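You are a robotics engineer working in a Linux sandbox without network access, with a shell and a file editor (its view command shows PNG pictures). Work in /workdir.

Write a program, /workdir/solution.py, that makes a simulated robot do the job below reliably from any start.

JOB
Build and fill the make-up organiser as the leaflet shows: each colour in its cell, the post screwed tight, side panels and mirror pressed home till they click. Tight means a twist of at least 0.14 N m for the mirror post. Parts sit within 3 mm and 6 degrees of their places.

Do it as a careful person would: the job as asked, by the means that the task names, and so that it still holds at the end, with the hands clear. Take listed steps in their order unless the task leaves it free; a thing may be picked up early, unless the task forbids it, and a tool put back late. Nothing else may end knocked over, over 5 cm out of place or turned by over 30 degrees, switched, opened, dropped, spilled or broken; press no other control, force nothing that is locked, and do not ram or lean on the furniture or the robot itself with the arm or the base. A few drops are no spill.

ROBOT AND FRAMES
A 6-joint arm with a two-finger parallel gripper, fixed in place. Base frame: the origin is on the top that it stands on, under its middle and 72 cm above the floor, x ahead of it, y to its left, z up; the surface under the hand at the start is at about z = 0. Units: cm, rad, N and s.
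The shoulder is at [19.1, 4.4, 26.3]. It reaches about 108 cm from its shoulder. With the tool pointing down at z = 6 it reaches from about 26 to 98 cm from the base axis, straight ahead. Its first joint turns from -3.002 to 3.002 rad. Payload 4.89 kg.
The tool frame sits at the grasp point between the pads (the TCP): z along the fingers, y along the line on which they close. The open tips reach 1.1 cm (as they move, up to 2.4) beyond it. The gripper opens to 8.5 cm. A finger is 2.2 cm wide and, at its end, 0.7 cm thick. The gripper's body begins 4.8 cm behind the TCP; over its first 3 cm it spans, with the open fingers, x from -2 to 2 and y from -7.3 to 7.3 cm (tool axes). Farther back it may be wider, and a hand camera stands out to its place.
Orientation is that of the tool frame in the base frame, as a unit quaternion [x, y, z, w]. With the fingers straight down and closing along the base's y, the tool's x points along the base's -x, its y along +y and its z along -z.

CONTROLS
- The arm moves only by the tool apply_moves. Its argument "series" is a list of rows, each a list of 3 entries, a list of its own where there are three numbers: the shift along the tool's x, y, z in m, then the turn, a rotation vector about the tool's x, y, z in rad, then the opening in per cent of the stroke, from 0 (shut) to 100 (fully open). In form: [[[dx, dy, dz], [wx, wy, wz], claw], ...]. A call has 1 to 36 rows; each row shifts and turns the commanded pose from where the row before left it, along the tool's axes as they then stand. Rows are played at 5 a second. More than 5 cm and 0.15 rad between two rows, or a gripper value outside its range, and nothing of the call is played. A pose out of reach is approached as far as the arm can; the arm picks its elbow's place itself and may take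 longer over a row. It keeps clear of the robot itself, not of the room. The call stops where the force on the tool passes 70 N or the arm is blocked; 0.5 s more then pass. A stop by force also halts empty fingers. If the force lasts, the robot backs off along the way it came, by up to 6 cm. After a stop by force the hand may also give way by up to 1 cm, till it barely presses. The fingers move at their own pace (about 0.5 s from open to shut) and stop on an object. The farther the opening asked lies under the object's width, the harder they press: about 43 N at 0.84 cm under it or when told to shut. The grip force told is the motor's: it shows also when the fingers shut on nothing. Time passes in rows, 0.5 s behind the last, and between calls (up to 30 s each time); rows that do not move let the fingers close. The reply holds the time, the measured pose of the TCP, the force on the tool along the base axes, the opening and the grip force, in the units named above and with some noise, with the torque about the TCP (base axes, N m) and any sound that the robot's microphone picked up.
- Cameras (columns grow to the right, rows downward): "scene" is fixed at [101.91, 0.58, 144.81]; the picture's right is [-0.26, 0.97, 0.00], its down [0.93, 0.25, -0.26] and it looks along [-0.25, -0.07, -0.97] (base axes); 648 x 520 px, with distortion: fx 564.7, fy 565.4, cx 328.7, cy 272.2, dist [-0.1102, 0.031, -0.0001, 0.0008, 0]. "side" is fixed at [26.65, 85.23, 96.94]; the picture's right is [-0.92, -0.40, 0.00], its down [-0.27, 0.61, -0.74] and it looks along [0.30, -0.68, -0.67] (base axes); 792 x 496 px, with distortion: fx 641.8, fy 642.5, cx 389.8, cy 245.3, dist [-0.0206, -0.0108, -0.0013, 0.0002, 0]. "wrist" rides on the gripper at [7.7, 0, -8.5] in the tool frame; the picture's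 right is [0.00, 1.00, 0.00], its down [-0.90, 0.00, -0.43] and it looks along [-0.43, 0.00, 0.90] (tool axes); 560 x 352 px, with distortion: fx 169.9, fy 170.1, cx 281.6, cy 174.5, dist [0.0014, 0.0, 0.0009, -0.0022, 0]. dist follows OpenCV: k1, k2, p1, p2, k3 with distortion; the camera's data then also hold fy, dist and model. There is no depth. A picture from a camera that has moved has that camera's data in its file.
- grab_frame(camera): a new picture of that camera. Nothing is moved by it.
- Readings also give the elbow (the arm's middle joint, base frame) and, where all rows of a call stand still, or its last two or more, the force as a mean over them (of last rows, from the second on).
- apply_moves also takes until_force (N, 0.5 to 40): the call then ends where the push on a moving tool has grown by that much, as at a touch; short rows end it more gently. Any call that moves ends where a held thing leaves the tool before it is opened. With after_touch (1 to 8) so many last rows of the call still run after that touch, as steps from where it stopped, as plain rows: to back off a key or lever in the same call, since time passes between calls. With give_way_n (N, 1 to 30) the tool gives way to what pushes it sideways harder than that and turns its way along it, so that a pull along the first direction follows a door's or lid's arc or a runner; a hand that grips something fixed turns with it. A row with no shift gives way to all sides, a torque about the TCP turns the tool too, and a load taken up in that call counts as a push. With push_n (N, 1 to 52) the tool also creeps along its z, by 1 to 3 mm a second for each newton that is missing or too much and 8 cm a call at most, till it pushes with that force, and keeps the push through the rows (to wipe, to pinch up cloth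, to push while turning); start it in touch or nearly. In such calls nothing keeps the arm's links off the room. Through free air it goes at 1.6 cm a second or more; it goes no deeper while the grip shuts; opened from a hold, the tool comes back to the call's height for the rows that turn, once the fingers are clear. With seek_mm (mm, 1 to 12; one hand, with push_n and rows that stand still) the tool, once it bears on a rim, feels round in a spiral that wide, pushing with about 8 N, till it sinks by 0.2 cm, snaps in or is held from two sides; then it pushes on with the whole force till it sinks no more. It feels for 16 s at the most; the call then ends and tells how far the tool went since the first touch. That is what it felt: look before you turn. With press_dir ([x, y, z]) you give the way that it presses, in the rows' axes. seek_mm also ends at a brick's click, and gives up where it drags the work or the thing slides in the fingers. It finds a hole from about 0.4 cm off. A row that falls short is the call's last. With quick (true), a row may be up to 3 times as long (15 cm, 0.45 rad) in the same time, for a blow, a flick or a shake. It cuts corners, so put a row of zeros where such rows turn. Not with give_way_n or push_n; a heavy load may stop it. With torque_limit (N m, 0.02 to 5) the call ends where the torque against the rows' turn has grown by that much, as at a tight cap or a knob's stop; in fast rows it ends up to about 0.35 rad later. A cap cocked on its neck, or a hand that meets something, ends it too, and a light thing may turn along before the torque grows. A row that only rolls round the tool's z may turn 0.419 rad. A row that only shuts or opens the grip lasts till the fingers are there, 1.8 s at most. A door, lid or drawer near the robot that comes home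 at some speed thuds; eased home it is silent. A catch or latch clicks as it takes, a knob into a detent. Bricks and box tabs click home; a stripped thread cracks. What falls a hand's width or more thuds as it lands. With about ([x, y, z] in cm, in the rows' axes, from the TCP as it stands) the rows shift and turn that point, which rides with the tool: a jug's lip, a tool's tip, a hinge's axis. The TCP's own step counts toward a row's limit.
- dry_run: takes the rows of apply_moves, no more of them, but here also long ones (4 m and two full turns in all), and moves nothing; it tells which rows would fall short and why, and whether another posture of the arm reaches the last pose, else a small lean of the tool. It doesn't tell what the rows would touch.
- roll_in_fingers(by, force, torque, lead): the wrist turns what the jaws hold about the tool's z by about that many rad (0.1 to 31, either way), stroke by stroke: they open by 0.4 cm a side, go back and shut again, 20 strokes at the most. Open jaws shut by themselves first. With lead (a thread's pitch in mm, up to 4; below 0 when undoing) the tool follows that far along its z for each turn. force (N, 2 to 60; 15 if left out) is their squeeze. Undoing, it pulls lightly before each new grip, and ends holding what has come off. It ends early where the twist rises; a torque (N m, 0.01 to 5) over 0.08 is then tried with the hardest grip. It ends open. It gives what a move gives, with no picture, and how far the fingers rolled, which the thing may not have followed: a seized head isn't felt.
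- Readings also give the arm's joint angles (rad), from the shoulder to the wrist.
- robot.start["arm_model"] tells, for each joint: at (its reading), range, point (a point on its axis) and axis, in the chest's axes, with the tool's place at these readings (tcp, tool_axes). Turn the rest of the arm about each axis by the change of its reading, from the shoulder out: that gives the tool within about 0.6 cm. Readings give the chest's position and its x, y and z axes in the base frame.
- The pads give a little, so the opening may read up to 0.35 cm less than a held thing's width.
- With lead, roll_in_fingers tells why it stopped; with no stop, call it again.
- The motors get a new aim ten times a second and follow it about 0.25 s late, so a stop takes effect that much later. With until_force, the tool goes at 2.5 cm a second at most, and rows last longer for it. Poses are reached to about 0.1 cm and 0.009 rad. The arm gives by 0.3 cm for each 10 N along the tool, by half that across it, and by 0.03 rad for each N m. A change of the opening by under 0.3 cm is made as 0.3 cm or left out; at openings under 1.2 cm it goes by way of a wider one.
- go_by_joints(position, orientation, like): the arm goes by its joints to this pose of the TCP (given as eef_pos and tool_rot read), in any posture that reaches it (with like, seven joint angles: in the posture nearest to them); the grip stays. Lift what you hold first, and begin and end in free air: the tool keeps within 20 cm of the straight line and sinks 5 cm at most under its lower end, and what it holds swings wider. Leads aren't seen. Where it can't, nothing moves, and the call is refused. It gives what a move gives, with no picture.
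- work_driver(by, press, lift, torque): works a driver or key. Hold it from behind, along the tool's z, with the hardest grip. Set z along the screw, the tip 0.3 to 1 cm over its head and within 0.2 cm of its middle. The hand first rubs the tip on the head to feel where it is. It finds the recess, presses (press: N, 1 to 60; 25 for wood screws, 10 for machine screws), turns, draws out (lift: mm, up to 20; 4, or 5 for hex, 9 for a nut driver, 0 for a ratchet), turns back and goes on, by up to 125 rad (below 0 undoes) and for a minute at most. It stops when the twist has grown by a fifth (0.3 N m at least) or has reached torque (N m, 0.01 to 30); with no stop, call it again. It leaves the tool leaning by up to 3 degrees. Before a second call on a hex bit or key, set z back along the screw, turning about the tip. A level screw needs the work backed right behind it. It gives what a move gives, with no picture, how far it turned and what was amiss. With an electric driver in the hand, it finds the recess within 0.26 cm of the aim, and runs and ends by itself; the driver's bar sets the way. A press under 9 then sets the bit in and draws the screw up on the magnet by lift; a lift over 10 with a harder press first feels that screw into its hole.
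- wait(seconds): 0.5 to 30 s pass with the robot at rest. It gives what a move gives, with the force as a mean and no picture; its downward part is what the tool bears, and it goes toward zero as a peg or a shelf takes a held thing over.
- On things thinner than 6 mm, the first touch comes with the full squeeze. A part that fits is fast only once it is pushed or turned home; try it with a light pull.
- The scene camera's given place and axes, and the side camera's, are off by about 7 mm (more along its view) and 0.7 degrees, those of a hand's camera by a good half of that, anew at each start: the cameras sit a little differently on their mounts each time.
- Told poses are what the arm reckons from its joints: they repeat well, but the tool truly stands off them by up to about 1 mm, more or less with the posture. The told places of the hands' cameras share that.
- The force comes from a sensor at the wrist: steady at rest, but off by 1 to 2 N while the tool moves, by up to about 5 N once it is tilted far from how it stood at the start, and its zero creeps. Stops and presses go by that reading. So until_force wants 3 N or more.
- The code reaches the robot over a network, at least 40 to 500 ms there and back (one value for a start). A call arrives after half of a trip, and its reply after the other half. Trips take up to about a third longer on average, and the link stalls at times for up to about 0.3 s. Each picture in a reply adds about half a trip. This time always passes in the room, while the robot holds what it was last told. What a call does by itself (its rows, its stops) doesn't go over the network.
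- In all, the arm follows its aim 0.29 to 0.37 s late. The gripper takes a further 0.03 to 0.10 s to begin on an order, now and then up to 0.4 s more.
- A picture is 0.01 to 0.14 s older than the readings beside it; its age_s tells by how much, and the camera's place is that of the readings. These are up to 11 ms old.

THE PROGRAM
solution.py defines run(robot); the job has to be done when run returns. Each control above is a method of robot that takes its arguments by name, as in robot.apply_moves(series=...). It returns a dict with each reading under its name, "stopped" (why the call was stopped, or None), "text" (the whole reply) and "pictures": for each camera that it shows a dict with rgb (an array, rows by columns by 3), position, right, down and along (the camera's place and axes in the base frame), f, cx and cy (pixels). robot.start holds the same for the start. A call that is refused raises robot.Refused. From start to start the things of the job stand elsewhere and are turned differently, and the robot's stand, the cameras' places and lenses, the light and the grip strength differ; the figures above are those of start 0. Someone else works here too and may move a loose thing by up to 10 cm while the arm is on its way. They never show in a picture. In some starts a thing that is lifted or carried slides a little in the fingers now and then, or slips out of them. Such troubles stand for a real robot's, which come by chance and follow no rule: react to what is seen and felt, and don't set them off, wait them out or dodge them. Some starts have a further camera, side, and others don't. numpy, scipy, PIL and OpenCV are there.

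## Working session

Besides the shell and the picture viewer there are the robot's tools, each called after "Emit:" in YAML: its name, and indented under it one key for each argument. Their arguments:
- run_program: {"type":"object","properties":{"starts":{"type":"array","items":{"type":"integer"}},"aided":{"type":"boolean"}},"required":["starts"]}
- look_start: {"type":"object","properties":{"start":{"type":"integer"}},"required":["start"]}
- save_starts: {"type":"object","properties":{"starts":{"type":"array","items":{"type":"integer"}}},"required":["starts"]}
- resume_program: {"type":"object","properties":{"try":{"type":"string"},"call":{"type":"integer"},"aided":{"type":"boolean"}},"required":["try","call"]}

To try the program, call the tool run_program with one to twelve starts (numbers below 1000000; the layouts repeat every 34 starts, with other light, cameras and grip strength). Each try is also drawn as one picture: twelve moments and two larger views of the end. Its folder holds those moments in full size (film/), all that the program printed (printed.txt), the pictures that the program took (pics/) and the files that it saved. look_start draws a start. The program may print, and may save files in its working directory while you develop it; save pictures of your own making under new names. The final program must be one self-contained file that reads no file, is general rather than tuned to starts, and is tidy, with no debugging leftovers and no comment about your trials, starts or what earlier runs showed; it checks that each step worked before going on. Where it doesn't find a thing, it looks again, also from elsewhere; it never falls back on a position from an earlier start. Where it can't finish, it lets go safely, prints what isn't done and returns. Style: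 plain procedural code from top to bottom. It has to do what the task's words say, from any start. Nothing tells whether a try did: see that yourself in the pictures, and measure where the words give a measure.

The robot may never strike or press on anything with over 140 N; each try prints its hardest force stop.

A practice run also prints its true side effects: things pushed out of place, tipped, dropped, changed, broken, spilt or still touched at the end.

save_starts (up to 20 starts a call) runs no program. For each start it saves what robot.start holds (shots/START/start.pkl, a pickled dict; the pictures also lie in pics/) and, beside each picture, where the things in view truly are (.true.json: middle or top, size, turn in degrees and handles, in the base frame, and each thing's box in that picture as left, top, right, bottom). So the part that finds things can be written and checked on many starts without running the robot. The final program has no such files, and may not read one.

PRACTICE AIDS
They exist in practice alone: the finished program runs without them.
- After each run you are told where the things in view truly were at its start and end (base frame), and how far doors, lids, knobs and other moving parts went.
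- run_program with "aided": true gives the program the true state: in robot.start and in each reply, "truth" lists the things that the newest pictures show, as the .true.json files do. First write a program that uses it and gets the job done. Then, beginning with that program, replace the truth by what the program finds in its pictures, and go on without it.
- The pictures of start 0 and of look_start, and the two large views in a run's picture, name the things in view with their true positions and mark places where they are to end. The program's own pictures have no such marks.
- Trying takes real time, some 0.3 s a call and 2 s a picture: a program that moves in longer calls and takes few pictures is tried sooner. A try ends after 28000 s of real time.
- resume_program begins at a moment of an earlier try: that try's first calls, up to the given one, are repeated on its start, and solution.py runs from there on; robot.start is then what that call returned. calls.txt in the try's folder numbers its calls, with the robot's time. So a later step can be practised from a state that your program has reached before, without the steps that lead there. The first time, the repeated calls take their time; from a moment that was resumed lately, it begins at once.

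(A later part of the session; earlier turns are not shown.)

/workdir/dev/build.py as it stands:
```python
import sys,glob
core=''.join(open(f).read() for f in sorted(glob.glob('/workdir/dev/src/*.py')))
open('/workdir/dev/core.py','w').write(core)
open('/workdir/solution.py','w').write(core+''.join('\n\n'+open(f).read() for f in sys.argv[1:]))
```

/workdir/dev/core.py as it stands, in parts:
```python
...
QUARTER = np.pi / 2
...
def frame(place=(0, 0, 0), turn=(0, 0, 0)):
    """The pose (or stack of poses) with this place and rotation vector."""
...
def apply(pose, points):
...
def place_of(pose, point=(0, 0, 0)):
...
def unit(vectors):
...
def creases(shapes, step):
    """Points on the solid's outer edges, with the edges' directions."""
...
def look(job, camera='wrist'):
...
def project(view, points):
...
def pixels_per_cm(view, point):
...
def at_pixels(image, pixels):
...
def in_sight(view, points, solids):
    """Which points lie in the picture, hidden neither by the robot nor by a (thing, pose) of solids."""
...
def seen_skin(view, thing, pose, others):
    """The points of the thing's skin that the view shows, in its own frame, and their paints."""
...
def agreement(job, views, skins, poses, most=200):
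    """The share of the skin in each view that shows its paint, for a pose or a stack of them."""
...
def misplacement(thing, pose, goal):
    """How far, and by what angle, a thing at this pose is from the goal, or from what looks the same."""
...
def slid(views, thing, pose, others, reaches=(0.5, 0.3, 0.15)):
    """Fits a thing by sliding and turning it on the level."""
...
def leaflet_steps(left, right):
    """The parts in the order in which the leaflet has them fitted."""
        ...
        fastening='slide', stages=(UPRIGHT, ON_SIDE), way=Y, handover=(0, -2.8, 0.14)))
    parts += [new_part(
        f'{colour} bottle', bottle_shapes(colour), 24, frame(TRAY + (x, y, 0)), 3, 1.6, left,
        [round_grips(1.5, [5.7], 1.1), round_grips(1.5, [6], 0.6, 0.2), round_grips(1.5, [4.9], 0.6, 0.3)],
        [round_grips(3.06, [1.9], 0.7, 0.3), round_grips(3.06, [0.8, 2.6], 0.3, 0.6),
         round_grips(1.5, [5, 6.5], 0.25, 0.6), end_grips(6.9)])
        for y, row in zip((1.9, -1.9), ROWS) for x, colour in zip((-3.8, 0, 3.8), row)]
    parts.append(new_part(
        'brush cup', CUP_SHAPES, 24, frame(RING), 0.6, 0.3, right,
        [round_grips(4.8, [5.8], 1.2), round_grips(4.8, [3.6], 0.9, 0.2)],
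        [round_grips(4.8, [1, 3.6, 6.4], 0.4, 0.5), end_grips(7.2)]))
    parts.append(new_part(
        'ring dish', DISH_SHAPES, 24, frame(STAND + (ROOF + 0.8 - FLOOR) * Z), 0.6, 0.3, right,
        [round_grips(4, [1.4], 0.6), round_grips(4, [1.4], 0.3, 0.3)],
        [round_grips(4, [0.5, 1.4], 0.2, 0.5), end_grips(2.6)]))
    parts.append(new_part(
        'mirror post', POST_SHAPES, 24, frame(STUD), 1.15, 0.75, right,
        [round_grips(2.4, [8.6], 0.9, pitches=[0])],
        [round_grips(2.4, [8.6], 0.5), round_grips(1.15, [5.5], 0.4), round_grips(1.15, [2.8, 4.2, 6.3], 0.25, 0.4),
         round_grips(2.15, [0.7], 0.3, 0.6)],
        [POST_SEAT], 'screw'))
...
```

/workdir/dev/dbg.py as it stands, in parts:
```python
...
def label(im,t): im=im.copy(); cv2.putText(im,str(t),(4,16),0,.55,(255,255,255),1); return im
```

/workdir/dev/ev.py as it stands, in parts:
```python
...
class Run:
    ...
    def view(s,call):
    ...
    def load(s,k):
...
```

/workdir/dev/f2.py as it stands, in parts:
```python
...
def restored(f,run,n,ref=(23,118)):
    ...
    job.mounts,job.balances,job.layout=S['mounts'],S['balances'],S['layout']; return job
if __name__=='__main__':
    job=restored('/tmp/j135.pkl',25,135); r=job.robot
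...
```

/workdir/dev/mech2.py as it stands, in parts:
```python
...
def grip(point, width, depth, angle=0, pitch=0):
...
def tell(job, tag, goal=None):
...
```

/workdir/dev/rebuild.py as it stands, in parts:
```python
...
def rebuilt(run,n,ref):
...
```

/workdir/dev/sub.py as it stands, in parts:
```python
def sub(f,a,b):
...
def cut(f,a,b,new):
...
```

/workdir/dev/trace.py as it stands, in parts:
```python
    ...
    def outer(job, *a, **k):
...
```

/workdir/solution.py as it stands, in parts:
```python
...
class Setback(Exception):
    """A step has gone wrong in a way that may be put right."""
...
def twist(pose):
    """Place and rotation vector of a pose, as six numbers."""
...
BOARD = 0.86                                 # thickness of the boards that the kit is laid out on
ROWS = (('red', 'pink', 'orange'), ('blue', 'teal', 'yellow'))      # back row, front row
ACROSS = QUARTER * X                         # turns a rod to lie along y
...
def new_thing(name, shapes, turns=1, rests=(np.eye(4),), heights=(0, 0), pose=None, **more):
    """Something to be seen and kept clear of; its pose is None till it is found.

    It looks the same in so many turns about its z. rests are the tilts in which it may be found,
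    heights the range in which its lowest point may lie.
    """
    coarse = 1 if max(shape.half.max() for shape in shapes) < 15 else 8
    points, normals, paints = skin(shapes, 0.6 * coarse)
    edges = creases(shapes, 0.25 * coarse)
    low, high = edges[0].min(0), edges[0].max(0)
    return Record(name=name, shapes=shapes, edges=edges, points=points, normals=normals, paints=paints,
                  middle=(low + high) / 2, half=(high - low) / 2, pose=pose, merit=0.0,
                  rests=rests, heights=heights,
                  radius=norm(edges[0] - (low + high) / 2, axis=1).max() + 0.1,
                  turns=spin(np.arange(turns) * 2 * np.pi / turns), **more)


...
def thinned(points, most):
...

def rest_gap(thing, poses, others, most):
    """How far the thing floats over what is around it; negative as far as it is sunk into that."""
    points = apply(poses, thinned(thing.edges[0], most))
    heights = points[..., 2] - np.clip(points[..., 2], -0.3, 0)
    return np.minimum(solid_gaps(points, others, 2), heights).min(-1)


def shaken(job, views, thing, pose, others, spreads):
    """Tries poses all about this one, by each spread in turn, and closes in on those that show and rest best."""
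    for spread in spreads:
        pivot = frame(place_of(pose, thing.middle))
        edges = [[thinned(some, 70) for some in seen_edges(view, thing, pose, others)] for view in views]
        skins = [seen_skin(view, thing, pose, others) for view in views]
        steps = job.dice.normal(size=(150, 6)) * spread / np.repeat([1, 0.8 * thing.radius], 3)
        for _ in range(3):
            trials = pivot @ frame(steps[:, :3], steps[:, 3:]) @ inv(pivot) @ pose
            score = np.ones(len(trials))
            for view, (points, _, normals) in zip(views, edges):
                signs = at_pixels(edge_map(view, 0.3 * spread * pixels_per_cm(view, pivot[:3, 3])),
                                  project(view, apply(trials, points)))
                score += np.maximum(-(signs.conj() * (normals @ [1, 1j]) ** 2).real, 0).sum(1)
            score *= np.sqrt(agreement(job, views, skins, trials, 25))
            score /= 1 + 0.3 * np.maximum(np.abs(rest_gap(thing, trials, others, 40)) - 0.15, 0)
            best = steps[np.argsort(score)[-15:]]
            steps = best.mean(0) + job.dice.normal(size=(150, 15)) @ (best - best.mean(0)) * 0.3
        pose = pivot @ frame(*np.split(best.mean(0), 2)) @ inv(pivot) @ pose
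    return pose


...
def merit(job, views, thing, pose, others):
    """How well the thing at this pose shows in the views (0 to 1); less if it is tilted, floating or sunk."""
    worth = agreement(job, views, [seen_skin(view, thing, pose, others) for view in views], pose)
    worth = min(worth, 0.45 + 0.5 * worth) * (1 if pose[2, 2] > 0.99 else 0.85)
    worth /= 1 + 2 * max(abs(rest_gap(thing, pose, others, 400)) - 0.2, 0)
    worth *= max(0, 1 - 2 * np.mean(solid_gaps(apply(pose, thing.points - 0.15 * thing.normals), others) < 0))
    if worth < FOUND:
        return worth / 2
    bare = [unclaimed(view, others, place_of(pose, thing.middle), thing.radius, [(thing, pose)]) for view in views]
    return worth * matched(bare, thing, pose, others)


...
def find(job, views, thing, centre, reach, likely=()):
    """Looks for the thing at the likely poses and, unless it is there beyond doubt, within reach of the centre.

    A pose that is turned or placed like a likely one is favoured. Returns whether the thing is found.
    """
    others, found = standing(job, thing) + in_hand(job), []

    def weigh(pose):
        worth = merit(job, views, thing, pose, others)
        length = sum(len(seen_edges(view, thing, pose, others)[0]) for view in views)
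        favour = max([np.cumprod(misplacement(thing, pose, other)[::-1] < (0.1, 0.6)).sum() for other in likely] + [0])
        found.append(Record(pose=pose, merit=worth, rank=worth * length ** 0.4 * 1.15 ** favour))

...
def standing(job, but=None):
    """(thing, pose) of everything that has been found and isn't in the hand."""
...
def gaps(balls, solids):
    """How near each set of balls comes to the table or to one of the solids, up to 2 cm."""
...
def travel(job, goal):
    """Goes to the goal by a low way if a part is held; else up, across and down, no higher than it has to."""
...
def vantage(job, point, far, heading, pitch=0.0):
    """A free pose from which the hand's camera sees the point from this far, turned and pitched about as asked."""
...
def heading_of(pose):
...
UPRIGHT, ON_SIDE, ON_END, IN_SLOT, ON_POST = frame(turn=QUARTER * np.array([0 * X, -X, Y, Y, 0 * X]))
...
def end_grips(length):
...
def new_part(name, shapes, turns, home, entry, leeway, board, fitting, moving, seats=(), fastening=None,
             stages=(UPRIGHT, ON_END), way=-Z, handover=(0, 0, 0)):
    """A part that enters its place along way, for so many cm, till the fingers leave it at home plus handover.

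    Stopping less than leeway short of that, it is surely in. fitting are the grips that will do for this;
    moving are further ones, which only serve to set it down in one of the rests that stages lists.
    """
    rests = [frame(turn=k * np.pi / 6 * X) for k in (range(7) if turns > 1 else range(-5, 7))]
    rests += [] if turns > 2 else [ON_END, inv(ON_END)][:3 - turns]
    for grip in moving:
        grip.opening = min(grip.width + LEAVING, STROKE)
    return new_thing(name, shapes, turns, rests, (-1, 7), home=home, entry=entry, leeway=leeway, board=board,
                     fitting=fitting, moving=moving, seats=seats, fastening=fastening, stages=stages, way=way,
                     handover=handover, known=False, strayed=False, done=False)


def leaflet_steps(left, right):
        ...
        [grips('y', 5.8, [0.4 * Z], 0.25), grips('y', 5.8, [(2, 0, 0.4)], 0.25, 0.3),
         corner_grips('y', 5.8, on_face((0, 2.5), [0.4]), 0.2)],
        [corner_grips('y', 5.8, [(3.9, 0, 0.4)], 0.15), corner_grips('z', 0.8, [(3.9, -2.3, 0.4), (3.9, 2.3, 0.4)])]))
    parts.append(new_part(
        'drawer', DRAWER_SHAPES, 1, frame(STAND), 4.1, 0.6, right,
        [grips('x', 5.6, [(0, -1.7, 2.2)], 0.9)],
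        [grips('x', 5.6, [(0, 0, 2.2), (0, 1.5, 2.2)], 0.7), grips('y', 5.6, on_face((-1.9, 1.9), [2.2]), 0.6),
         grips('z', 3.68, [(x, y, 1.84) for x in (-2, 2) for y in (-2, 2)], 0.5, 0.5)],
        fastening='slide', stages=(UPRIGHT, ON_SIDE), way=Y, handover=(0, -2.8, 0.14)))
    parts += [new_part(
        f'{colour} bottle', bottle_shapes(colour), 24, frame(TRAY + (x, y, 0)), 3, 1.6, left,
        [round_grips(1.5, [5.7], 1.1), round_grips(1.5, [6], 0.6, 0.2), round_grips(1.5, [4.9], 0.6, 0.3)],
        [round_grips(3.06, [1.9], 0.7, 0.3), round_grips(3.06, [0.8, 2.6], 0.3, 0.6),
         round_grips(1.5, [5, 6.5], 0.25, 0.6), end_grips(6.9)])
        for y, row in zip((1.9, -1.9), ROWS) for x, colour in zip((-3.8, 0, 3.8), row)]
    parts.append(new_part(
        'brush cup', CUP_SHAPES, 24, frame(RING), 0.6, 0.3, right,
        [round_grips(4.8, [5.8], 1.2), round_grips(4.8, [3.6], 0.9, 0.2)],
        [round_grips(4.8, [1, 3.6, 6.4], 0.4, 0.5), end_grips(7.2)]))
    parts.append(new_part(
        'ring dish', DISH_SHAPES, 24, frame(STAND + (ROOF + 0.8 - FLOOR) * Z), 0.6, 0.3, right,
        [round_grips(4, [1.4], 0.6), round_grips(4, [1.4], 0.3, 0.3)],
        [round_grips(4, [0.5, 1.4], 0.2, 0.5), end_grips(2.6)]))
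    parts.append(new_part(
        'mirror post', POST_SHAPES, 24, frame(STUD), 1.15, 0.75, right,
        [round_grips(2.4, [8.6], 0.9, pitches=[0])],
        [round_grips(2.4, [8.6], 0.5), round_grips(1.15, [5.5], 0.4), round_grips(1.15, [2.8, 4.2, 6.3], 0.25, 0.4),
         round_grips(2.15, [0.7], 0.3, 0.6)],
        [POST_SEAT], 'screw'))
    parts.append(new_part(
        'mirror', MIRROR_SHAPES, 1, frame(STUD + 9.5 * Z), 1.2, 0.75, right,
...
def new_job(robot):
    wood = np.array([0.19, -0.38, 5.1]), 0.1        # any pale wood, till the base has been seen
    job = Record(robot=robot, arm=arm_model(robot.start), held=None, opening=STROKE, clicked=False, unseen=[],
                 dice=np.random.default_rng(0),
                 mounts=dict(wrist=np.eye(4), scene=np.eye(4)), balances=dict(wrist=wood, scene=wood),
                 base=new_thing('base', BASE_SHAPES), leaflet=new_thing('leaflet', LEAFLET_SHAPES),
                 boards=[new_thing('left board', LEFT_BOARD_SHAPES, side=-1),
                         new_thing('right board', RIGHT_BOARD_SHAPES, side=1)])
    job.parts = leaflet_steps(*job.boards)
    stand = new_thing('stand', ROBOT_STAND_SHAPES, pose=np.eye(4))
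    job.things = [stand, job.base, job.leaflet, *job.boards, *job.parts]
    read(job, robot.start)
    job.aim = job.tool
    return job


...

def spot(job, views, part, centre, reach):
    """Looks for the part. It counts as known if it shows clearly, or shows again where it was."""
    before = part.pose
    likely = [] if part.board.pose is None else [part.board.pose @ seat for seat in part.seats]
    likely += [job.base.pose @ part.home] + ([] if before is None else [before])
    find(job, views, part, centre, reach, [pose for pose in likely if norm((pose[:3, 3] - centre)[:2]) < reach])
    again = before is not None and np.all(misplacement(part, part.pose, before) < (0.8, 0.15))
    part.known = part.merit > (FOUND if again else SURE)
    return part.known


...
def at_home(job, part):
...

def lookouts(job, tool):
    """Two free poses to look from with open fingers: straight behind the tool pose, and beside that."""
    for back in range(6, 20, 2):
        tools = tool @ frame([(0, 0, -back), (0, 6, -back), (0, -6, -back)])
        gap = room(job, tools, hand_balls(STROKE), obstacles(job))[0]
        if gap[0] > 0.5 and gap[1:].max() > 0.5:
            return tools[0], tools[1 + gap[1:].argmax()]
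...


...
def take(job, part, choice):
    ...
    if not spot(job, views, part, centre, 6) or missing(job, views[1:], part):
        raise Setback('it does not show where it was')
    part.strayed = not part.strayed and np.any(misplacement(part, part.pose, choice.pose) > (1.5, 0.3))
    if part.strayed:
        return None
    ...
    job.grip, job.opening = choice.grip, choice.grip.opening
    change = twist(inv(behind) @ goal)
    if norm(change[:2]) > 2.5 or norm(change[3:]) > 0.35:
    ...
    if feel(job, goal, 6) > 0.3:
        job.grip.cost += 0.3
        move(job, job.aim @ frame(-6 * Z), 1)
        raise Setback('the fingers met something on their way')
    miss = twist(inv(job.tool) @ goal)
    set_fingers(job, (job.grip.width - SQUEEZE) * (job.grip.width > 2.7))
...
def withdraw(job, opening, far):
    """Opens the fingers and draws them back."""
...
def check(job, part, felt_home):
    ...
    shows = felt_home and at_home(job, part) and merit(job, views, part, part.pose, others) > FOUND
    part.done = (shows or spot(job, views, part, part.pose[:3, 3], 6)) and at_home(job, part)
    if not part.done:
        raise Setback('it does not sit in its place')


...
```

View /tmp/a.png

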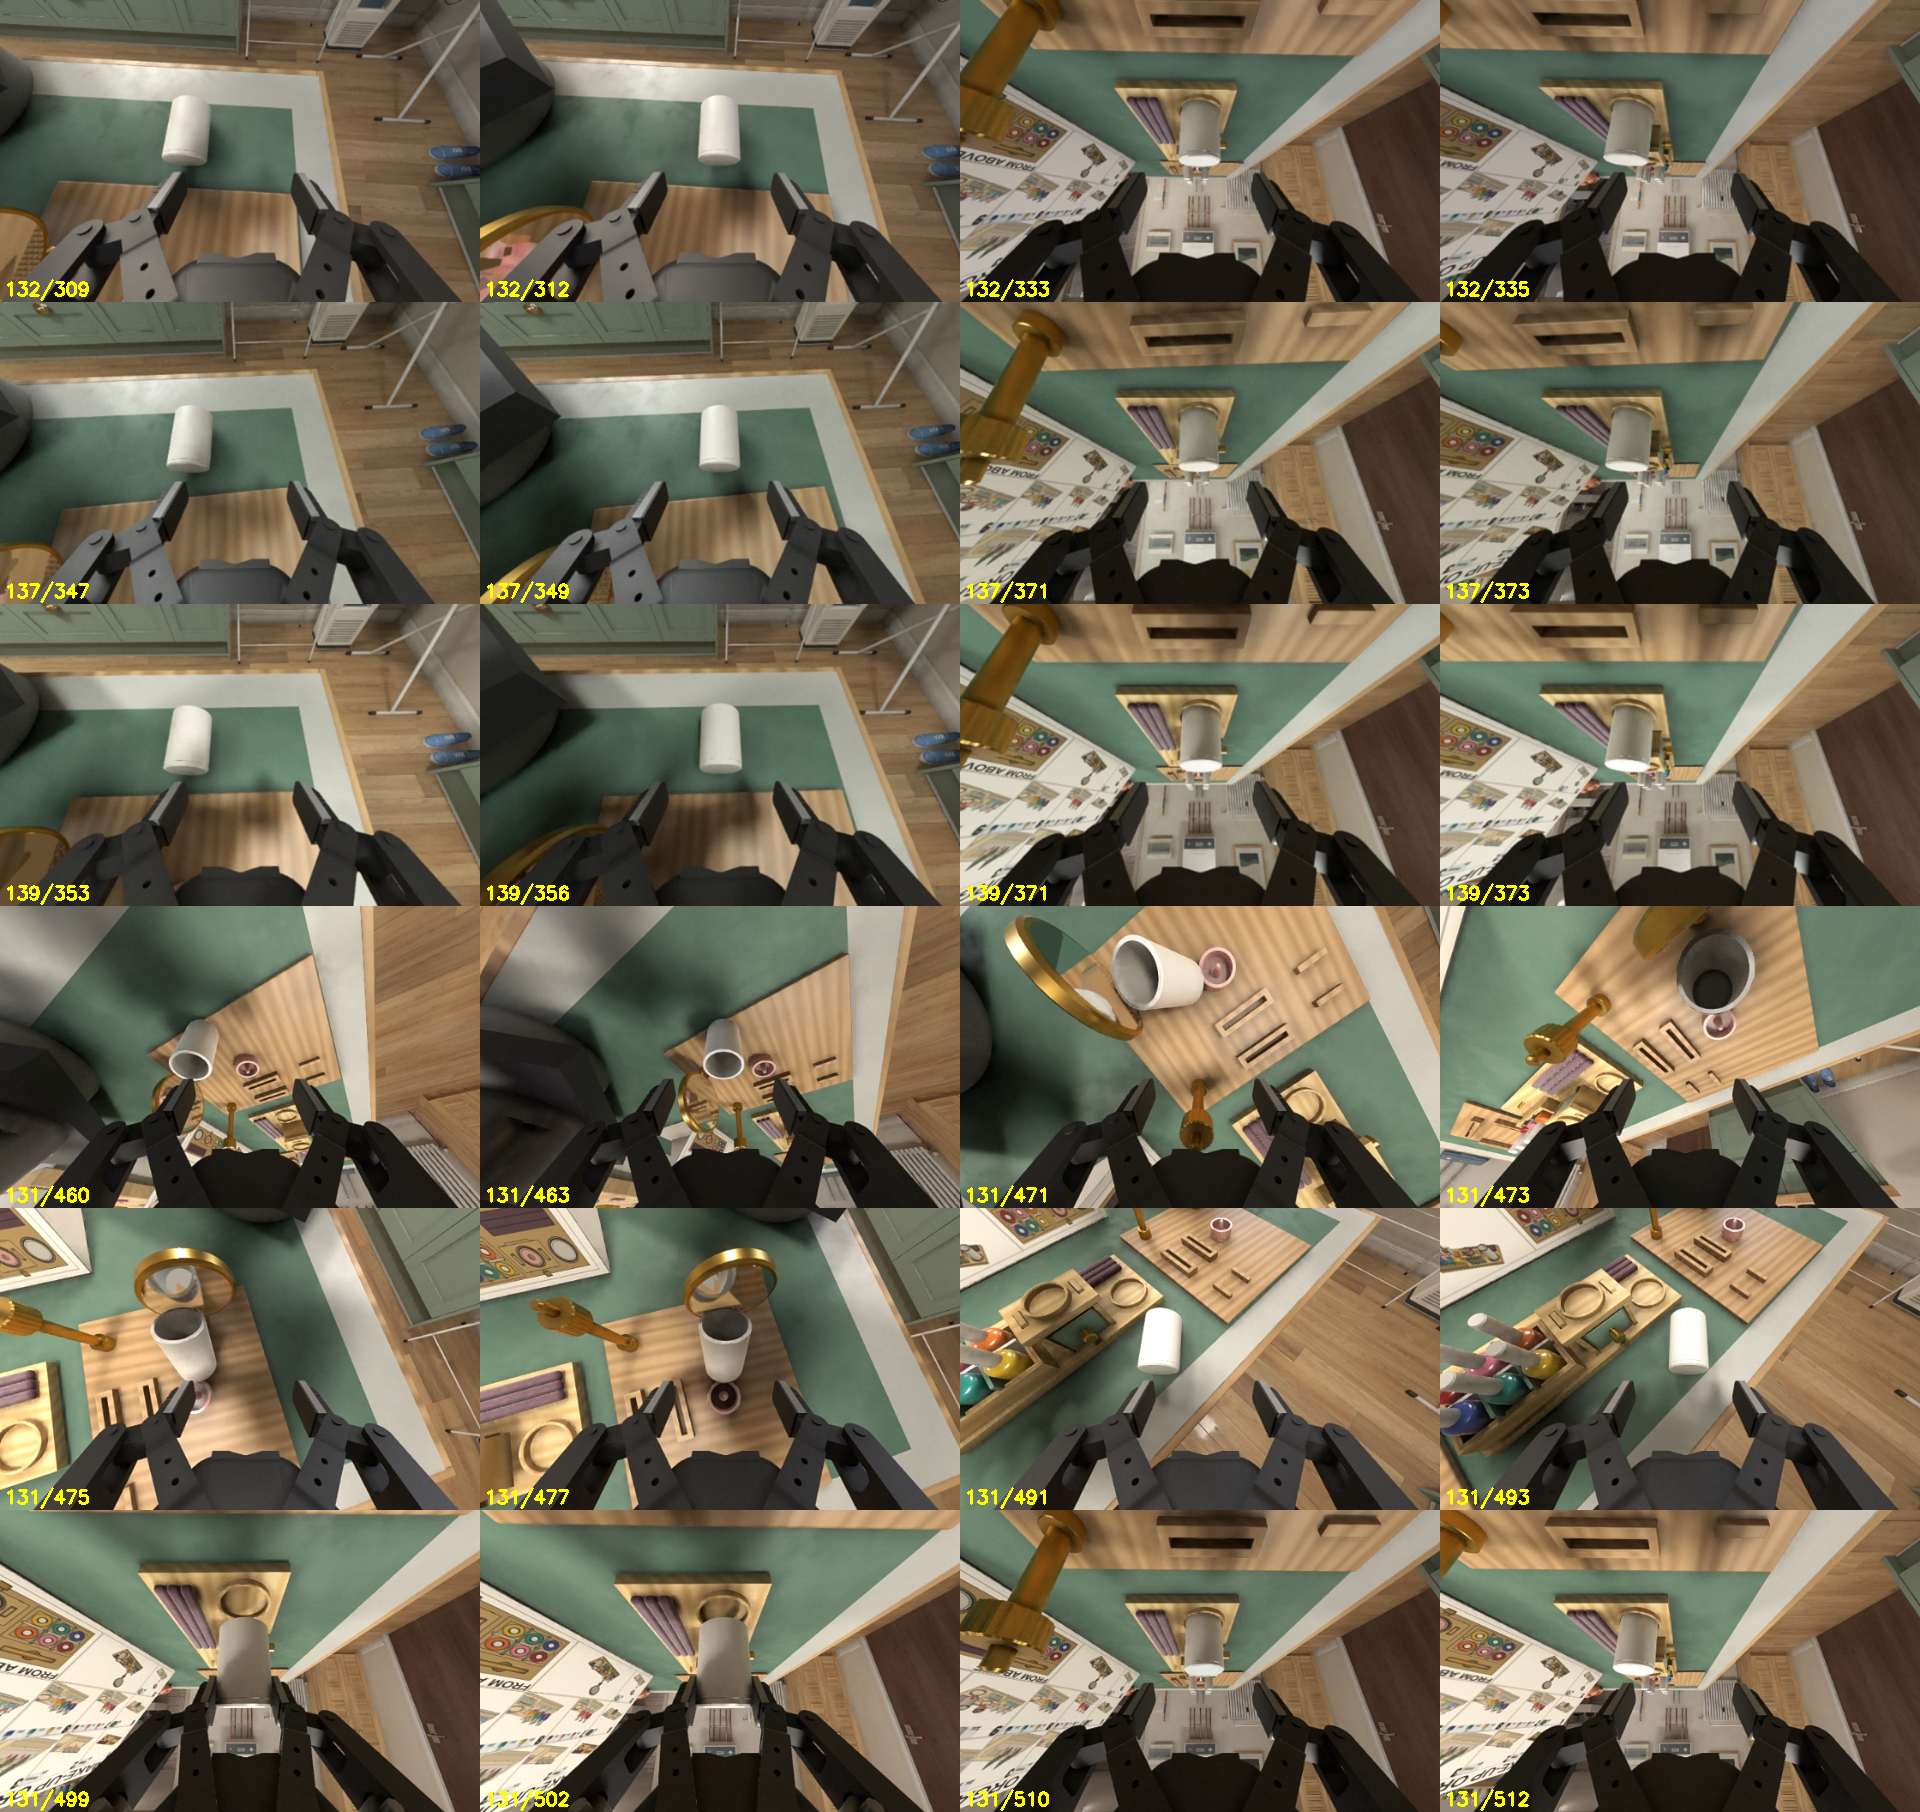

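```bash
cd /workdir/dev; nproc; cat > g1.py <<'E'
"""job states after the survey for plain runs"""
from rebuild import *
from multiprocessing import Pool
def one(a):
    run,n=a
    try: job=rebuilt(run,n,(23,118))
    except Exception as e: return a,repr(e)
    pickle.dump({t.name:t.pose for t in job.things}|dict(mounts=job.mounts,balances=job.balances,layout=job.layout),open('/tmp/j%d_%d.pkl'%a,'wb'))
    return a,[(p.name,place_of(p.pose,p.middle).round(1).tolist(),p.pose[:3,2].round(2).tolist(),round(float(p.merit),2)) for p in job.parts if p.name in('drawer','brush cup','ring dish') and p.pose is not None]
if __name__=='__main__':
    with Pool(4) as P:
        for r in P.imap(one,[(25,n) for n in range(130,140)]+[(20,n) for n in range(114,124)]): print(r,flush=True)
E
OMP_NUM_THREADS=1 OPENBLAS_NUM_THREADS=1 timeout 560 python g1.py
```

```text
2
((25, 130), [('drawer', [37.9, 26.6, 2.4], [-0.16, 0.15, 0.98], 0.38), ('brush cup', [32.1, 14.5, 4.4], [0.0, 0.0, 1.0], 0.8), ('ring dish', [39.0, 11.1, 2.2], [0.0, 0.0, 1.0], 0.62)])
((25, 131), [('drawer', [43.4, 24.4, 2.7], [0.0, -0.0, 1.0], 0.51), ('brush cup', [31.1, 15.3, 4.5], [0.0, -0.0, 1.0], 0.84), ('ring dish', [39.2, 11.2, 2.2], [0.0, 0.0, 1.0], 0.68)])
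((25, 132), [('drawer', [45.5, 25.8, 2.7], [0.14, 0.12, 0.98], 0.32), ('brush cup', [27.9, 23.5, 2.4], [0.74, -0.67, -0.0], 0.52), ('ring dish', [39.2, 11.2, 2.2], [-0.0, 0.0, 1.0], 0.62)])
((25, 133), [('drawer', [38.7, 24.1, 2.7], [0.0, -0.0, 1.0], 0.56), ('brush cup', [32.1, 14.6, 4.5], [0.0, -0.0, 1.0], 0.79), ('ring dish', [39.0, 11.2, 2.2], [0.0, 0.0, 1.0], 0.69)])
((25, 134), [('drawer', [39.5, 25.4, 2.7], [-0.0, -0.0, 1.0], 0.48), ('brush cup', [31.3, 13.5, 4.5], [-0.0, -0.0, 1.0], 0.75), ('ring dish', [39.2, 11.2, 2.2], [-0.0, 0.0, 1.0], 0.6)])
((25, 135), [('drawer', [38.6, 23.4, 2.7], [-0.0, -0.0, 1.0], 0.5), ('brush cup', [32.1, 14.5, 4.5], [0.0, -0.0, 1.0], 0.74), ('ring dish', [39.1, 11.1, 2.2], [0.0, -0.0, 1.0], 0.64)])
((25, 136), [('drawer', [43.4, 25.6, 2.7], [0.14, 0.15, 0.98], 0.42), ('brush cup', [34.2, 16.3, 4.5], [0.0, -0.0, 1.0], 0.74), ('ring dish', [38.8, 10.1, 2.2], [-0.0, -0.0, 1.0], 0.55)])
((25, 137), [('drawer', [41.0, 24.3, 2.7], [0.0, -0.0, 1.0], 0.48), ('brush cup', [27.3, 22.9, 2.4], [0.67, -0.74, 0.0], 0.5), ('ring dish', [38.7, 10.4, 2.2], [-0.0, -0.0, 1.0], 0.66)])
((25, 138), [('drawer', [49.6, 26.7, 2.8], [-0.03, -0.05, 1.0], 0.41), ('brush cup', [35.5, 17.1, 4.5], [0.0, -0.0, 1.0], 0.69), ('ring dish', [42.4, 13.7, 2.2], [-0.0, 0.0, 1.0], 0.62)])
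((25, 139), [('drawer', [39.3, 26.4, 2.7], [-0.14, 0.19, 0.97], 0.41), ('brush cup', [27.2, 21.8, 2.4], [0.7, -0.72, -0.0], 0.58), ('ring dish', [39.0, 10.7, 2.2], [0.0, 0.0, 1.0], 0.61)])
((20, 114), [('drawer', [41.5, -6.2, 2.7], [-0.0, -0.0, 1.0], 0.42), ('brush cup', [26.9, -5.9, 4.5], [-0.0, -0.0, 1.0], 0.77), ('ring dish', [30.6, -15.1, 2.2], [0.0, 0.0, 1.0], 0.63)])
((20, 115), [('drawer', [41.8, 20.4, 2.7], [-0.0, -0.0, 1.0], 0.54), ('brush cup', [34.2, 15.9, 4.5], [0.0, -0.0, 1.0], 0.77), ('ring dish', [38.9, 10.0, 2.2], [0.0, 0.0, 1.0], 0.68)])
((20, 116), [('drawer', [44.0, 24.3, 2.7], [0.0, -0.0, 1.0], 0.44), ('brush cup', [32.2, 14.5, 4.5], [0.0, -0.0, 1.0], 0.7), ('ring dish', [39.1, 11.1, 2.2], [0.0, -0.0, 1.0], 0.65)])
((20, 117), [('drawer', [42.3, 28.7, 2.7], [-0.0, -0.0, 1.0], 0.41), ('brush cup', [37.4, 20.8, 4.5], [-0.0, -0.0, 1.0], 0.72), ('ring dish', [42.6, 14.7, 2.2], [0.0, 0.0, 1.0], 0.57)])
((20, 118), [('drawer', [43.7, 25.2, 2.7], [0.0, 0.0, 1.0], 0.41), ('brush cup', [35.3, 20.9, 4.5], [0.0, 0.0, 1.0], 0.8), ('ring dish', [39.1, 11.2, 2.2], [0.0, 0.0, 1.0], 0.66)])
((20, 119), [('drawer', [39.0, 27.1, 2.6], [-0.16, 0.15, 0.98], 0.44), ('brush cup', [53.5, 24.9, 2.4], [0.76, 0.65, 0.0], 0.63), ('ring dish', [39.1, 11.2, 2.2], [0.0, 0.0, 1.0], 0.68)])
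```

```bash
cd /workdir/dev; cat > g2.py <<'E'
"""collects views of hollow parts with the true mouth direction"""
from f2 import *
from multiprocessing import Pool
def turned_over(part,pose):
    c=part.shapes[0].pose[:3,3]; return pose@frame(c,np.pi*Y)@frame(-c)
def one(a):
    run,n=a; job=restored('/tmp/j%d_%d.pkl'%a,run,n); r=job.robot; out=[]
    P={p.name:p for p in job.parts if p.name in('drawer','brush cup','ring dish')}
    if a in((25,132),(25,137),(25,139)): P['brush cup'].pose=turned_over(P['brush cup'],P['brush cup'].pose)
    gone={k:0 for k in P}; N=len(r.P)
    for i,(c,t,f) in enumerate(r.P):
        if 'wrist' not in f: continue
        cam=np.array(json.load(open(f[:-3]+'json'))['position']); v=None
        for k,p in P.items():
            cands=[('start',p.pose)] if i<N-8 else []
            if i>=N-10 and k!='drawer' and a not in((25,135),(20,118),(20,117)):
                h=job.base.pose@p.home
                cands=[('home',turned_over(p,h) if k=='brush cup' and a in((25,131),(25,132),(25,137),(25,139)) else h)]
            for tag,pose in cands:
                if norm(place_of(pose,p.middle)-cam)>31: continue
                if v is None: r.i=i; v=look(job)
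                pose2,share=slid([v],p,pose,[],(0.3,0.15))
                sk=seen_skin(v,p,pose2,[])
                if len(sk[0])<30 or share<0.45 or agreement(job,[v],[sk],pose2)<0.5 or misplacement(p,pose,pose2)[0]>0.6: continue
                w=Record(**vars(v)); w.tints=w.tints.astype(np.float16); w.soft=w.soft.astype(np.uint8); w.glare=None; w.blocked=w.blocked.astype(np.float16)
                out.append((a,c,k,tag,pose2,w))
    pickle.dump(out,open('/tmp/h%d_%d.pkl'%a,'wb')); return a,len(out)
if __name__=='__main__':
    with Pool(2) as Q:
        for r in Q.imap(one,[(25,n) for n in range(130,140)]+[(20,n) for n in range(114,120)]): print(r,flush=True)
E
OMP_NUM_THREADS=1 OPENBLAS_NUM_THREADS=1 timeout 570 python g2.py
```

```text
((25, 130), 43)
((25, 131), 40)
((25, 132), 34)
((25, 133), 40)
((25, 134), 39)
((25, 135), 29)
((25, 136), 35)
((25, 137), 36)
((25, 138), 48)
((25, 139), 32)
((20, 114), 45)
((20, 115), 36)
((20, 116), 44)
((20, 117), 31)
((20, 118), 34)
((20, 119), 38)
```

```bash
cd /workdir/dev; cat > g3.py <<'E'
from dbg import *
from g2 import turned_over
P={p.name:p for p in leaflet_steps(None,None) if p.name in('drawer','brush cup','ring dish')}
def outline(p):
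    pts=creases(p.shapes[:1],0.5)[0]; return pts[pts[:,2]>pts[:,2].max()-0.01]
O={k:outline(p) for k,p in P.items()}
def measures(v,p,pose,o=None,mid=None):
    o=O[p.name] if o is None else o; mid=o.mean(0); rad=np.abs(o-mid).max()
    facing=unit(v.pose[:3,3]-place_of(pose,mid))@pose[:3,2]
    b=lambda s:at_pixels(v.tints,project(v,apply(pose,mid+(o-mid)*s)))[:,2].astype(float)
    seen=in_sight(v,apply(pose,o),[]).mean()
    rim=b(1-0.16/rad); ins=np.array([b(s) for s in (0.7,0.55,0.4,0.2)])
    return facing,seen,pixels_per_cm(v,place_of(pose,mid)),np.median(rim-ins[0]),np.median(rim)-np.median(ins),np.quantile(rim,.75)-np.quantile(ins,.25),ins.std()
rows=[]
for f in sorted(glob.glob('/tmp/h*_*.pkl')):
    for a,c,k,tag,pose,v in pickle.load(open(f,'rb')):
        for lab,ps in((1,pose),(0,turned_over(P[k],pose))):
            m=measures(v,P[k],ps)
            if m[0]>0.2 and m[1]>0.95: rows.append((k,lab,a,c,tag,*m))
        if k=='drawer':   # its closed sides stand in for its bottom
            for ax in (QUARTER*Y,-QUARTER*Y,-QUARTER*X):
                c0=1.84*Z; R=frame(c0,ax); hx,hy=(1.84,2.76) if ax[1] else (2.76,1.84)
                o=np.array([(x*hx/2.76,y*hy/2.76,2.76) for x,y,_ in O[k]]); m=measures(v,P[k],pose@R,o)
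                if m[0]>0.2 and m[1]>0.95: rows.append((k,0,a,c,'side',*m))
pickle.dump(rows,open('/tmp/rows.pkl','wb'))
for k in P:
  for lab in(1,0):
    for lo,hi in((.2,.4),(.4,.6),(.6,.8),(.8,1.01)):
        R=np.array([r[5:] for r in rows if r[0]==k and r[1]==lab and lo<=r[5]<hi])
        if len(R): print('%-10s %d facing %.1f n=%3d'%(k,lab,lo,len(R)),' | '.join('%5.2f %5.2f %5.2f %5.2f'%tuple(np.quantile(R[:,j],[0,.05,.95,1])) for j in(3,4,5,6)))
E
python g3.py
```

```text
drawer     1 facing 0.4 n=  6  0.37  0.37  0.88  0.90 |  0.34  0.34  0.93  0.98 |  0.62  0.63  1.24  1.30 |  0.14  0.14  0.27  0.28
drawer     1 facing 0.6 n= 17  0.40  0.41  0.68  0.70 |  0.42  0.50  0.67  0.70 |  0.58  0.67  0.92  1.01 |  0.12  0.12  0.25  0.44
drawer     1 facing 0.8 n= 27  0.32  0.33  0.71  0.85 |  0.32  0.34  0.70  0.91 |  0.48  0.50  1.22  1.47 |  0.09  0.10  0.46  0.57
drawer     0 facing 0.2 n= 30 -0.03 -0.02  0.11  0.11 | -0.06 -0.05  0.15  0.17 |  0.10  0.17  0.41  0.50 |  0.04  0.05  0.15  0.18
drawer     0 facing 0.4 n= 26 -0.01  0.00  0.12  0.12 | -0.08 -0.07  0.14  0.15 |  0.14  0.24  0.47  0.48 |  0.09  0.10  0.21  0.22
drawer     0 facing 0.6 n= 18 -0.13 -0.09  0.11  0.11 | -0.18 -0.16  0.08  0.09 |  0.25  0.27  0.46  0.48 |  0.12  0.13  0.23  0.23
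drawer     0 facing 0.8 n=  2 -0.15 -0.15 -0.15 -0.15 | -0.13 -0.13 -0.12 -0.12 |  0.27  0.27  0.30  0.30 |  0.13  0.13  0.13  0.13
brush cup  1 facing 0.2 n=  7  0.27  0.32  0.94  1.02 |  0.33  0.39  0.99  1.04 |  0.60  0.63  1.14  1.20 |  0.08  0.08  0.21  0.23
brush cup  1 facing 0.4 n= 27  0.63  0.66  0.95  1.00 |  0.70  0.72  0.95  0.97 |  0.75  0.78  1.05  1.06 |  0.09  0.09  0.16  0.19
brush cup  1 facing 0.6 n= 35  0.24  0.68  1.08  1.20 |  0.31  0.74  1.14  1.25 |  0.79  0.82  1.29  1.39 |  0.06  0.09  0.22  0.24
brush cup  1 facing 0.8 n= 26  0.42  0.56  1.05  1.06 |  0.54  0.63  1.27  1.32 |  0.74  0.78  1.42  1.44 |  0.07  0.10  0.32  0.40
brush cup  0 facing 0.2 n= 10 -0.09 -0.08  0.03  0.04 | -0.15 -0.15  0.06  0.10 |  0.20  0.21  0.36  0.37 |  0.06  0.06  0.13  0.15
brush cup  0 facing 0.4 n=  1  0.02  0.02  0.02  0.02 |  0.01  0.01  0.01  0.01 |  0.22  0.22  0.22  0.22 |  0.08  0.08  0.08  0.08
brush cup  0 facing 0.6 n=  7 -0.08 -0.08 -0.02 -0.01 | -0.08 -0.08 -0.02 -0.02 | -0.04 -0.04  0.21  0.31 |  0.00  0.00  0.06  0.09
brush cup  0 facing 0.8 n=  2 -0.08 -0.08 -0.06 -0.05 | -0.11 -0.11 -0.10 -0.10 | -0.05 -0.05 -0.00 -0.00 |  0.03  0.03  0.04  0.04
ring dish  1 facing 0.2 n=  3  0.15  0.17  0.99  1.06 |  0.24  0.28  1.00  1.04 |  0.49  0.52  1.16  1.20 |  0.17  0.18  0.26  0.26
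ring dish  1 facing 0.4 n= 22  0.50  0.56  1.16  1.18 |  0.63  0.66  1.06  1.22 |  0.79  0.81  1.30  1.52 |  0.20  0.21  0.31  0.35
ring dish  1 facing 0.6 n= 71  0.49  0.57  1.02  1.26 |  0.49  0.54  0.98  1.23 |  0.67  0.71  1.16  1.52 |  0.15  0.16  0.32  0.38
ring dish  1 facing 0.8 n=169  0.02  0.38  0.92  1.31 |  0.14  0.37  0.92  1.37 |  0.45  0.52  1.25  1.63 |  0.10  0.13  0.37  0.48
```

```bash
cd /workdir/dev; cat > g4.py <<'E'
from dbg import *
P={p.name:p for p in leaflet_steps(None,None) if p.name in('drawer','brush cup','ring dish')}
rows=pickle.load(open('/tmp/rows.pkl','rb'))
low=sorted([r for r in rows if r[1]==1],key=lambda r:r[9])[:12]; ims=[]
for r in low:
    print(r[:5],np.round(r[5:],2))
    for a,c,k,tag,pose,v in pickle.load(open('/tmp/h%d_%d.pkl'%r[2],'rb')):
        if (c,k,tag)==(r[3],r[0],r[4]):
            c0=project(v,place_of(pose,P[k].middle)).astype(int); im=cv2.copyMakeBorder(v.soft,50,50,50,50,0)[c0[1]:c0[1]+100,c0[0]:c0[0]+100]
            ims.append(label(cv2.resize(im,None,fx=3,fy=3,interpolation=cv2.INTER_CUBIC),'%s %.2f'%(k,r[9])))
cv2.imwrite('/tmp/a.png',np.vstack([np.hstack(ims[i:i+6]) for i in (0,6)])[...,::-1])
E
python g4.py
```

```text
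('ring dish', 1, (25, 136), 530, 'home') [0.94 1.   7.86 0.12 0.14 0.57 0.22]
('ring dish', 1, (25, 133), 413, 'home') [0.94 1.   6.01 0.02 0.17 0.45 0.21]
('ring dish', 1, (25, 135), 132, 'start') [0.23 1.   5.53 0.15 0.24 0.49 0.17]
('ring dish', 1, (20, 116), 380, 'start') [ 0.91  1.   10.17  0.38  0.25  0.76  0.36]
('ring dish', 1, (25, 138), 399, 'home') [0.96 1.   6.42 0.29 0.3  0.55 0.22]
('brush cup', 1, (20, 119), 458, 'home') [0.71 1.   7.25 0.24 0.31 0.81 0.15]
('ring dish', 1, (25, 130), 16, 'start') [0.96 1.   6.33 0.34 0.31 0.48 0.14]
('drawer', 1, (20, 117), 16, 'start') [0.97 1.   6.83 0.32 0.32 0.6  0.12]
('ring dish', 1, (20, 119), 465, 'home') [0.95 1.   6.35 0.34 0.32 0.6  0.23]
('brush cup', 1, (20, 119), 311, 'start') [0.24 1.   9.52 0.27 0.33 0.6  0.23]
('ring dish', 1, (25, 130), 489, 'home') [0.94 1.   5.77 0.34 0.33 0.52 0.18]
('drawer', 1, (25, 138), 149, 'start') [ 0.84  1.   10.52  0.34  0.34  0.64  0.32]
```

```bash
cd /workdir/dev; cat sub.py; grep -n "rest_gap\|job.layout =" src/*.py; cat > ed10.py <<'E'
from sub import *
# --- overhanging the table's edge
sub('45','''def rest_gap(thing, poses, others, most):
    """How far the thing floats over what is around it; negative as far as it is sunk into that."""
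    points = apply(poses, thinned(thing.edges[0], most))
    heights = points[..., 2] - np.clip(points[..., 2], -0.3, 0)
''','''def rest_gap(job, thing, poses, others, most):
    """How far the thing floats over what is around it; negative as far as it is sunk into that."""
    points = apply(poses, thinned(thing.edges[0], most))
    heights = points[..., 2] - np.clip(points[..., 2], -0.3, 0)
    if job.layout is not None:               # beyond the mat the table ends, so a part may dip over its edge
        heights[(heights < 0) & (np.abs(apply(inv(job.layout), points)[..., :2]) > MAT).any(-1)] = 0
''')
sub('45','np.abs(rest_gap(thing, trials, others, 40))','np.abs(rest_gap(job, thing, trials, others, 40))')
sub('45','abs(rest_gap(thing, pose, others, 400))','abs(rest_gap(job, thing, pose, others, 400))')
sub('20',"ROWS = (","MAT = (52, 18)                               # how far the mat under the kit reaches to either side, and to the front\nROWS = (")
sub('55',"""                 dice=np.random.default_rng(0),
""","""                 layout=None, dice=np.random.default_rng(0),
""")
# --- poses at which the fingers found nothing
sub('20',"rests=rests, heights=heights,","rests=rests, heights=heights, misses=[],")
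sub('20',"""    heights the range in which its lowest point may lie.
""","""    heights the range in which its lowest point may lie. misses are poses at which the fingers did not find it.
""")
sub('45',"""    A pose that is turned or placed like a likely one is favoured. Returns whether the thing is found.
""","""    A pose that is turned or placed like a likely one is favoured, one at which the fingers have missed it is not.
    Returns whether the thing is found.
""")
sub('45',"""        found.append(Record(pose=pose, merit=worth""","""        favour -= 3 * sum(np.all(misplacement(thing, pose, other) < (0.8, 0.3)) for other in thing.misses)
        found.append(Record(pose=pose, merit=worth""")
sub('80',"""        job.grip.cost += 0.3
        withdraw(job, max(""","""        job.grip.cost += 0.3
        if job.width < job.grip.width:
            part.misses.append(part.pose)
        withdraw(job, max(""")
# --- which end of a hollow part is open
sub('55',"stages=(UPRIGHT, ON_END), way=-Z, handover=(0, 0, 0)):","stages=(UPRIGHT, ON_END), way=-Z, handover=(0, 0, 0), hollow=False):")
sub('55',"handover=handover, known=False","handover=handover, hollow=hollow, known=False")
sub('55',"handover=(0, -2.8, 0.14)))","handover=(0, -2.8, 0.14), hollow=True))")
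sub('55',"end_grips(7.2)]))","end_grips(7.2)], hollow=True))")
sub('55',"end_grips(2.6)]))","end_grips(2.6)], hollow=True))")
sub('60','''def spot(job, views, part, centre, reach):''','''def mouth_sign(view, part, pose, others):
    """Above 0 if the view shows the part's upper end darker within than at its rim, below 0 if not; 0 if it can't tell."""
    pose, share = slid([view], part, pose, others, (0.3, 0.15))
    body, outline = part.shapes[0], creases(part.shapes[:1], 0.5)[0]
    outline = outline[outline[:, 2] > 2 * body.half[2] - 0.01]
    rim, *within = (apply(pose, outline * (scale, scale, 1)) for scale in (1 - 0.16 / body.half[0], 0.7, 0.55, 0.4, 0.2))
    facing, close = unit(view.pose[:3, 3] - rim.mean(0)) @ pose[:3, 2], pixels_per_cm(view, rim.mean(0)) > 8.5
    if share < 0.4 or facing < 0.35 or not close or in_sight(view, rim, others).mean() < 0.8:
        return 0
    bright, dark = (np.median(at_pixels(view.tints, project(view, np.array(some)))[..., 2]) for some in (rim, within))
    return facing * min(bright - dark - 0.2, 0.4)


def orient(job, views, part):
    """Turns a hollow part's pose over if its mouth shows at the other end. Returns whether the views tell."""
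    centre, others = part.shapes[0].pose[:3, 3], standing(job, part)
    over = part.pose @ frame(centre, np.pi * Y) @ frame(-centre)
    sign = sum(mouth_sign(view, part, part.pose, others) - mouth_sign(view, part, over, others) for view in views)
    if sign < 0:
        part.pose = over
    return abs(sign) > 0.05


def spot(job, views, part, centre, reach):''')
sub('60',"""    find(job, views, part, centre, reach, [pose for pose in likely if norm((pose[:3, 3] - centre)[:2]) < reach])
""","""    likely = [pose for pose in likely if norm((pose[:3, 3] - centre)[:2]) < reach]
    if find(job, views, part, centre, reach, likely) and part.hollow:
        orient(job, views, part)
""")
sub('75','''def lookouts(job, tool):''','''def look_inside(job, views, part):
    """Makes sure which end of a hollow part is open: from these views, or else by looking at an end that lies free."""
    centre, half = place_of(part.pose, part.shapes[0].pose[:3, 3]), part.shapes[0].half[2]
    if not part.hollow or orient(job, views, part):
        return
    for end in np.outer((1, -1), part.pose[:3, 2]):
        if gaps(np.append(centre + (half + 1.5) * end, 0.8)[None], standing(job, part)) > 0:
            pitch = min(np.arccos(np.clip(end[2], -1, 1)), 0.75)
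            heading = np.arctan2(-end[1], -end[0]) if pitch > 0.3 else heading_of(job.aim) + np.pi
            travel(job, vantage(job, centre + half * end, 16, heading, -pitch))
            if orient(job, [look(job)], part):
                return


def lookouts(job, tool):''')
sub('80',"""        raise Setback('it does not show where it was')
""","""        raise Setback('it does not show where it was')
    look_inside(job, views, part)
""")
sub('80',"change = twist(inv(behind) @ goal)","change = twist(inv(job.aim) @ goal)")
sub('80',"""    part.done = (shows or spot(job, views, part, part.pose[:3, 3], 6)) and at_home(job, part)
""","""    if shows or spot(job, views, part, part.pose[:3, 3], 6):
        look_inside(job, views, part)
        part.done = at_home(job, part)
""")
E
python ed10.py && python build.py && awk 'length>120' ../solution.py
```

```text
def sub(f,a,b):
    f='/workdir/dev/src/'+[x for x in __import__('os').listdir('/workdir/dev/src') if x.startswith(str(f))][0]
    s=open(f).read(); assert s.count(a)==1,(f,s.count(a),a); open(f,'w').write(s.replace(a,b))
def cut(f,a,b,new):
    f='/workdir/dev/src/'+[x for x in __import__('os').listdir('/workdir/dev/src') if x.startswith(str(f))][0]
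    s=open(f).read(); i=s.index(a); j=s.index(b,i) if b else len(s); open(f,'w').write(s[:i]+new+s[j:])
src/45_search.py:192:def rest_gap(thing, poses, others, most):
src/45_search.py:214:            score /= 1 + 0.3 * np.maximum(np.abs(rest_gap(thing, trials, others, 40)) - 0.15, 0)
src/45_search.py:244:    worth /= 1 + 2 * max(abs(rest_gap(thing, pose, others, 400)) - 0.2, 0)
src/60_survey.py:44:    job.layout = job.leaflet.pose = sighted = base.pose
src/60_survey.py:59:            job.layout = job.leaflet.pose = error @ job.layout
    """Above 0 if the view shows the part's upper end darker within than at its rim, below 0 if not; 0 if it can't tell."""
    rim, *within = (apply(pose, outline * (scale, scale, 1)) for scale in (1 - 0.16 / body.half[0], 0.7, 0.55, 0.4, 0.2))
```

```bash
cd /workdir/dev; python - <<'E'
from sub import *
cut('60','def mouth_sign','def orient','''def mouth_sign(view, part, pose, others):
    """Whether the part's upper end shows darker within than at its rim: above 0 if so, below 0 if not, 0 if unclear."""
    half, outline = part.shapes[0].half, creases(part.shapes[:1], 0.5)[0]
    outline, end = outline[outline[:, 2] > 2 * half[2] - 0.01], place_of(pose, 2 * half[2] * Z)
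    facing = unit(view.pose[:3, 3] - end) @ pose[:3, 2]
    if facing < 0.35 or pixels_per_cm(view, end) < 8:
        return 0
    pose, share = slid([view], part, pose, others, (0.3, 0.15))
    rings = np.array([apply(pose, outline * (scale, scale, 1)) for scale in (1 - 0.16 / half[0], 0.7, 0.55, 0.4, 0.2)])
    if share < 0.4 or in_sight(view, rings[0], others).mean() < 0.8:
        return 0
    brightness = at_pixels(view.tints, project(view, rings))[..., 2]
    return facing * min(np.median(brightness[0]) - np.median(brightness[1:]) - 0.2, 0.4)


''')
E
python build.py && awk 'length>120' ../solution.py; cat > g5.py <<'E'
from f2 import *
from g2 import turned_over
import collections
P={p.name:p for p in leaflet_steps(None,None) if p.hollow}; T=collections.Counter()
for f in sorted(glob.glob('/tmp/h*_*.pkl')):
    for a,c,k,tag,pose,v in pickle.load(open(f,'rb')):
        v.soft=v.soft.astype(np.float32); v.tints=v.tints.astype(np.float32); v.glare=np.clip((cv2.dilate(v.soft.max(2), None) - 225) / 25, 0, 1); v.blocked=v.blocked.astype(np.float32)
        m,b=mouth_sign(v,P[k],pose,[]),mouth_sign(v,P[k],turned_over(P[k],pose),[]); s=m-b
        T[k,'mouth' if m else 'bottom' if b else '-','right' if s>0.05 else 'WRONG' if s<0 else 'unclear']+=1
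        if (m or b) and s<0.1: print(a,c,k,tag,round(m,3),round(b,3))
for k in sorted(T): print(k,T[k])
E
python g5.py
```

```text
(20, 116) 380 ring dish start 0.065 0
('brush cup', '-', 'unclear') 128
('brush cup', 'bottom', 'right') 2
('brush cup', 'mouth', 'right') 47
('drawer', '-', 'unclear') 99
('drawer', 'mouth', 'right') 25
('ring dish', '-', 'unclear') 230
('ring dish', 'mouth', 'right') 73
```

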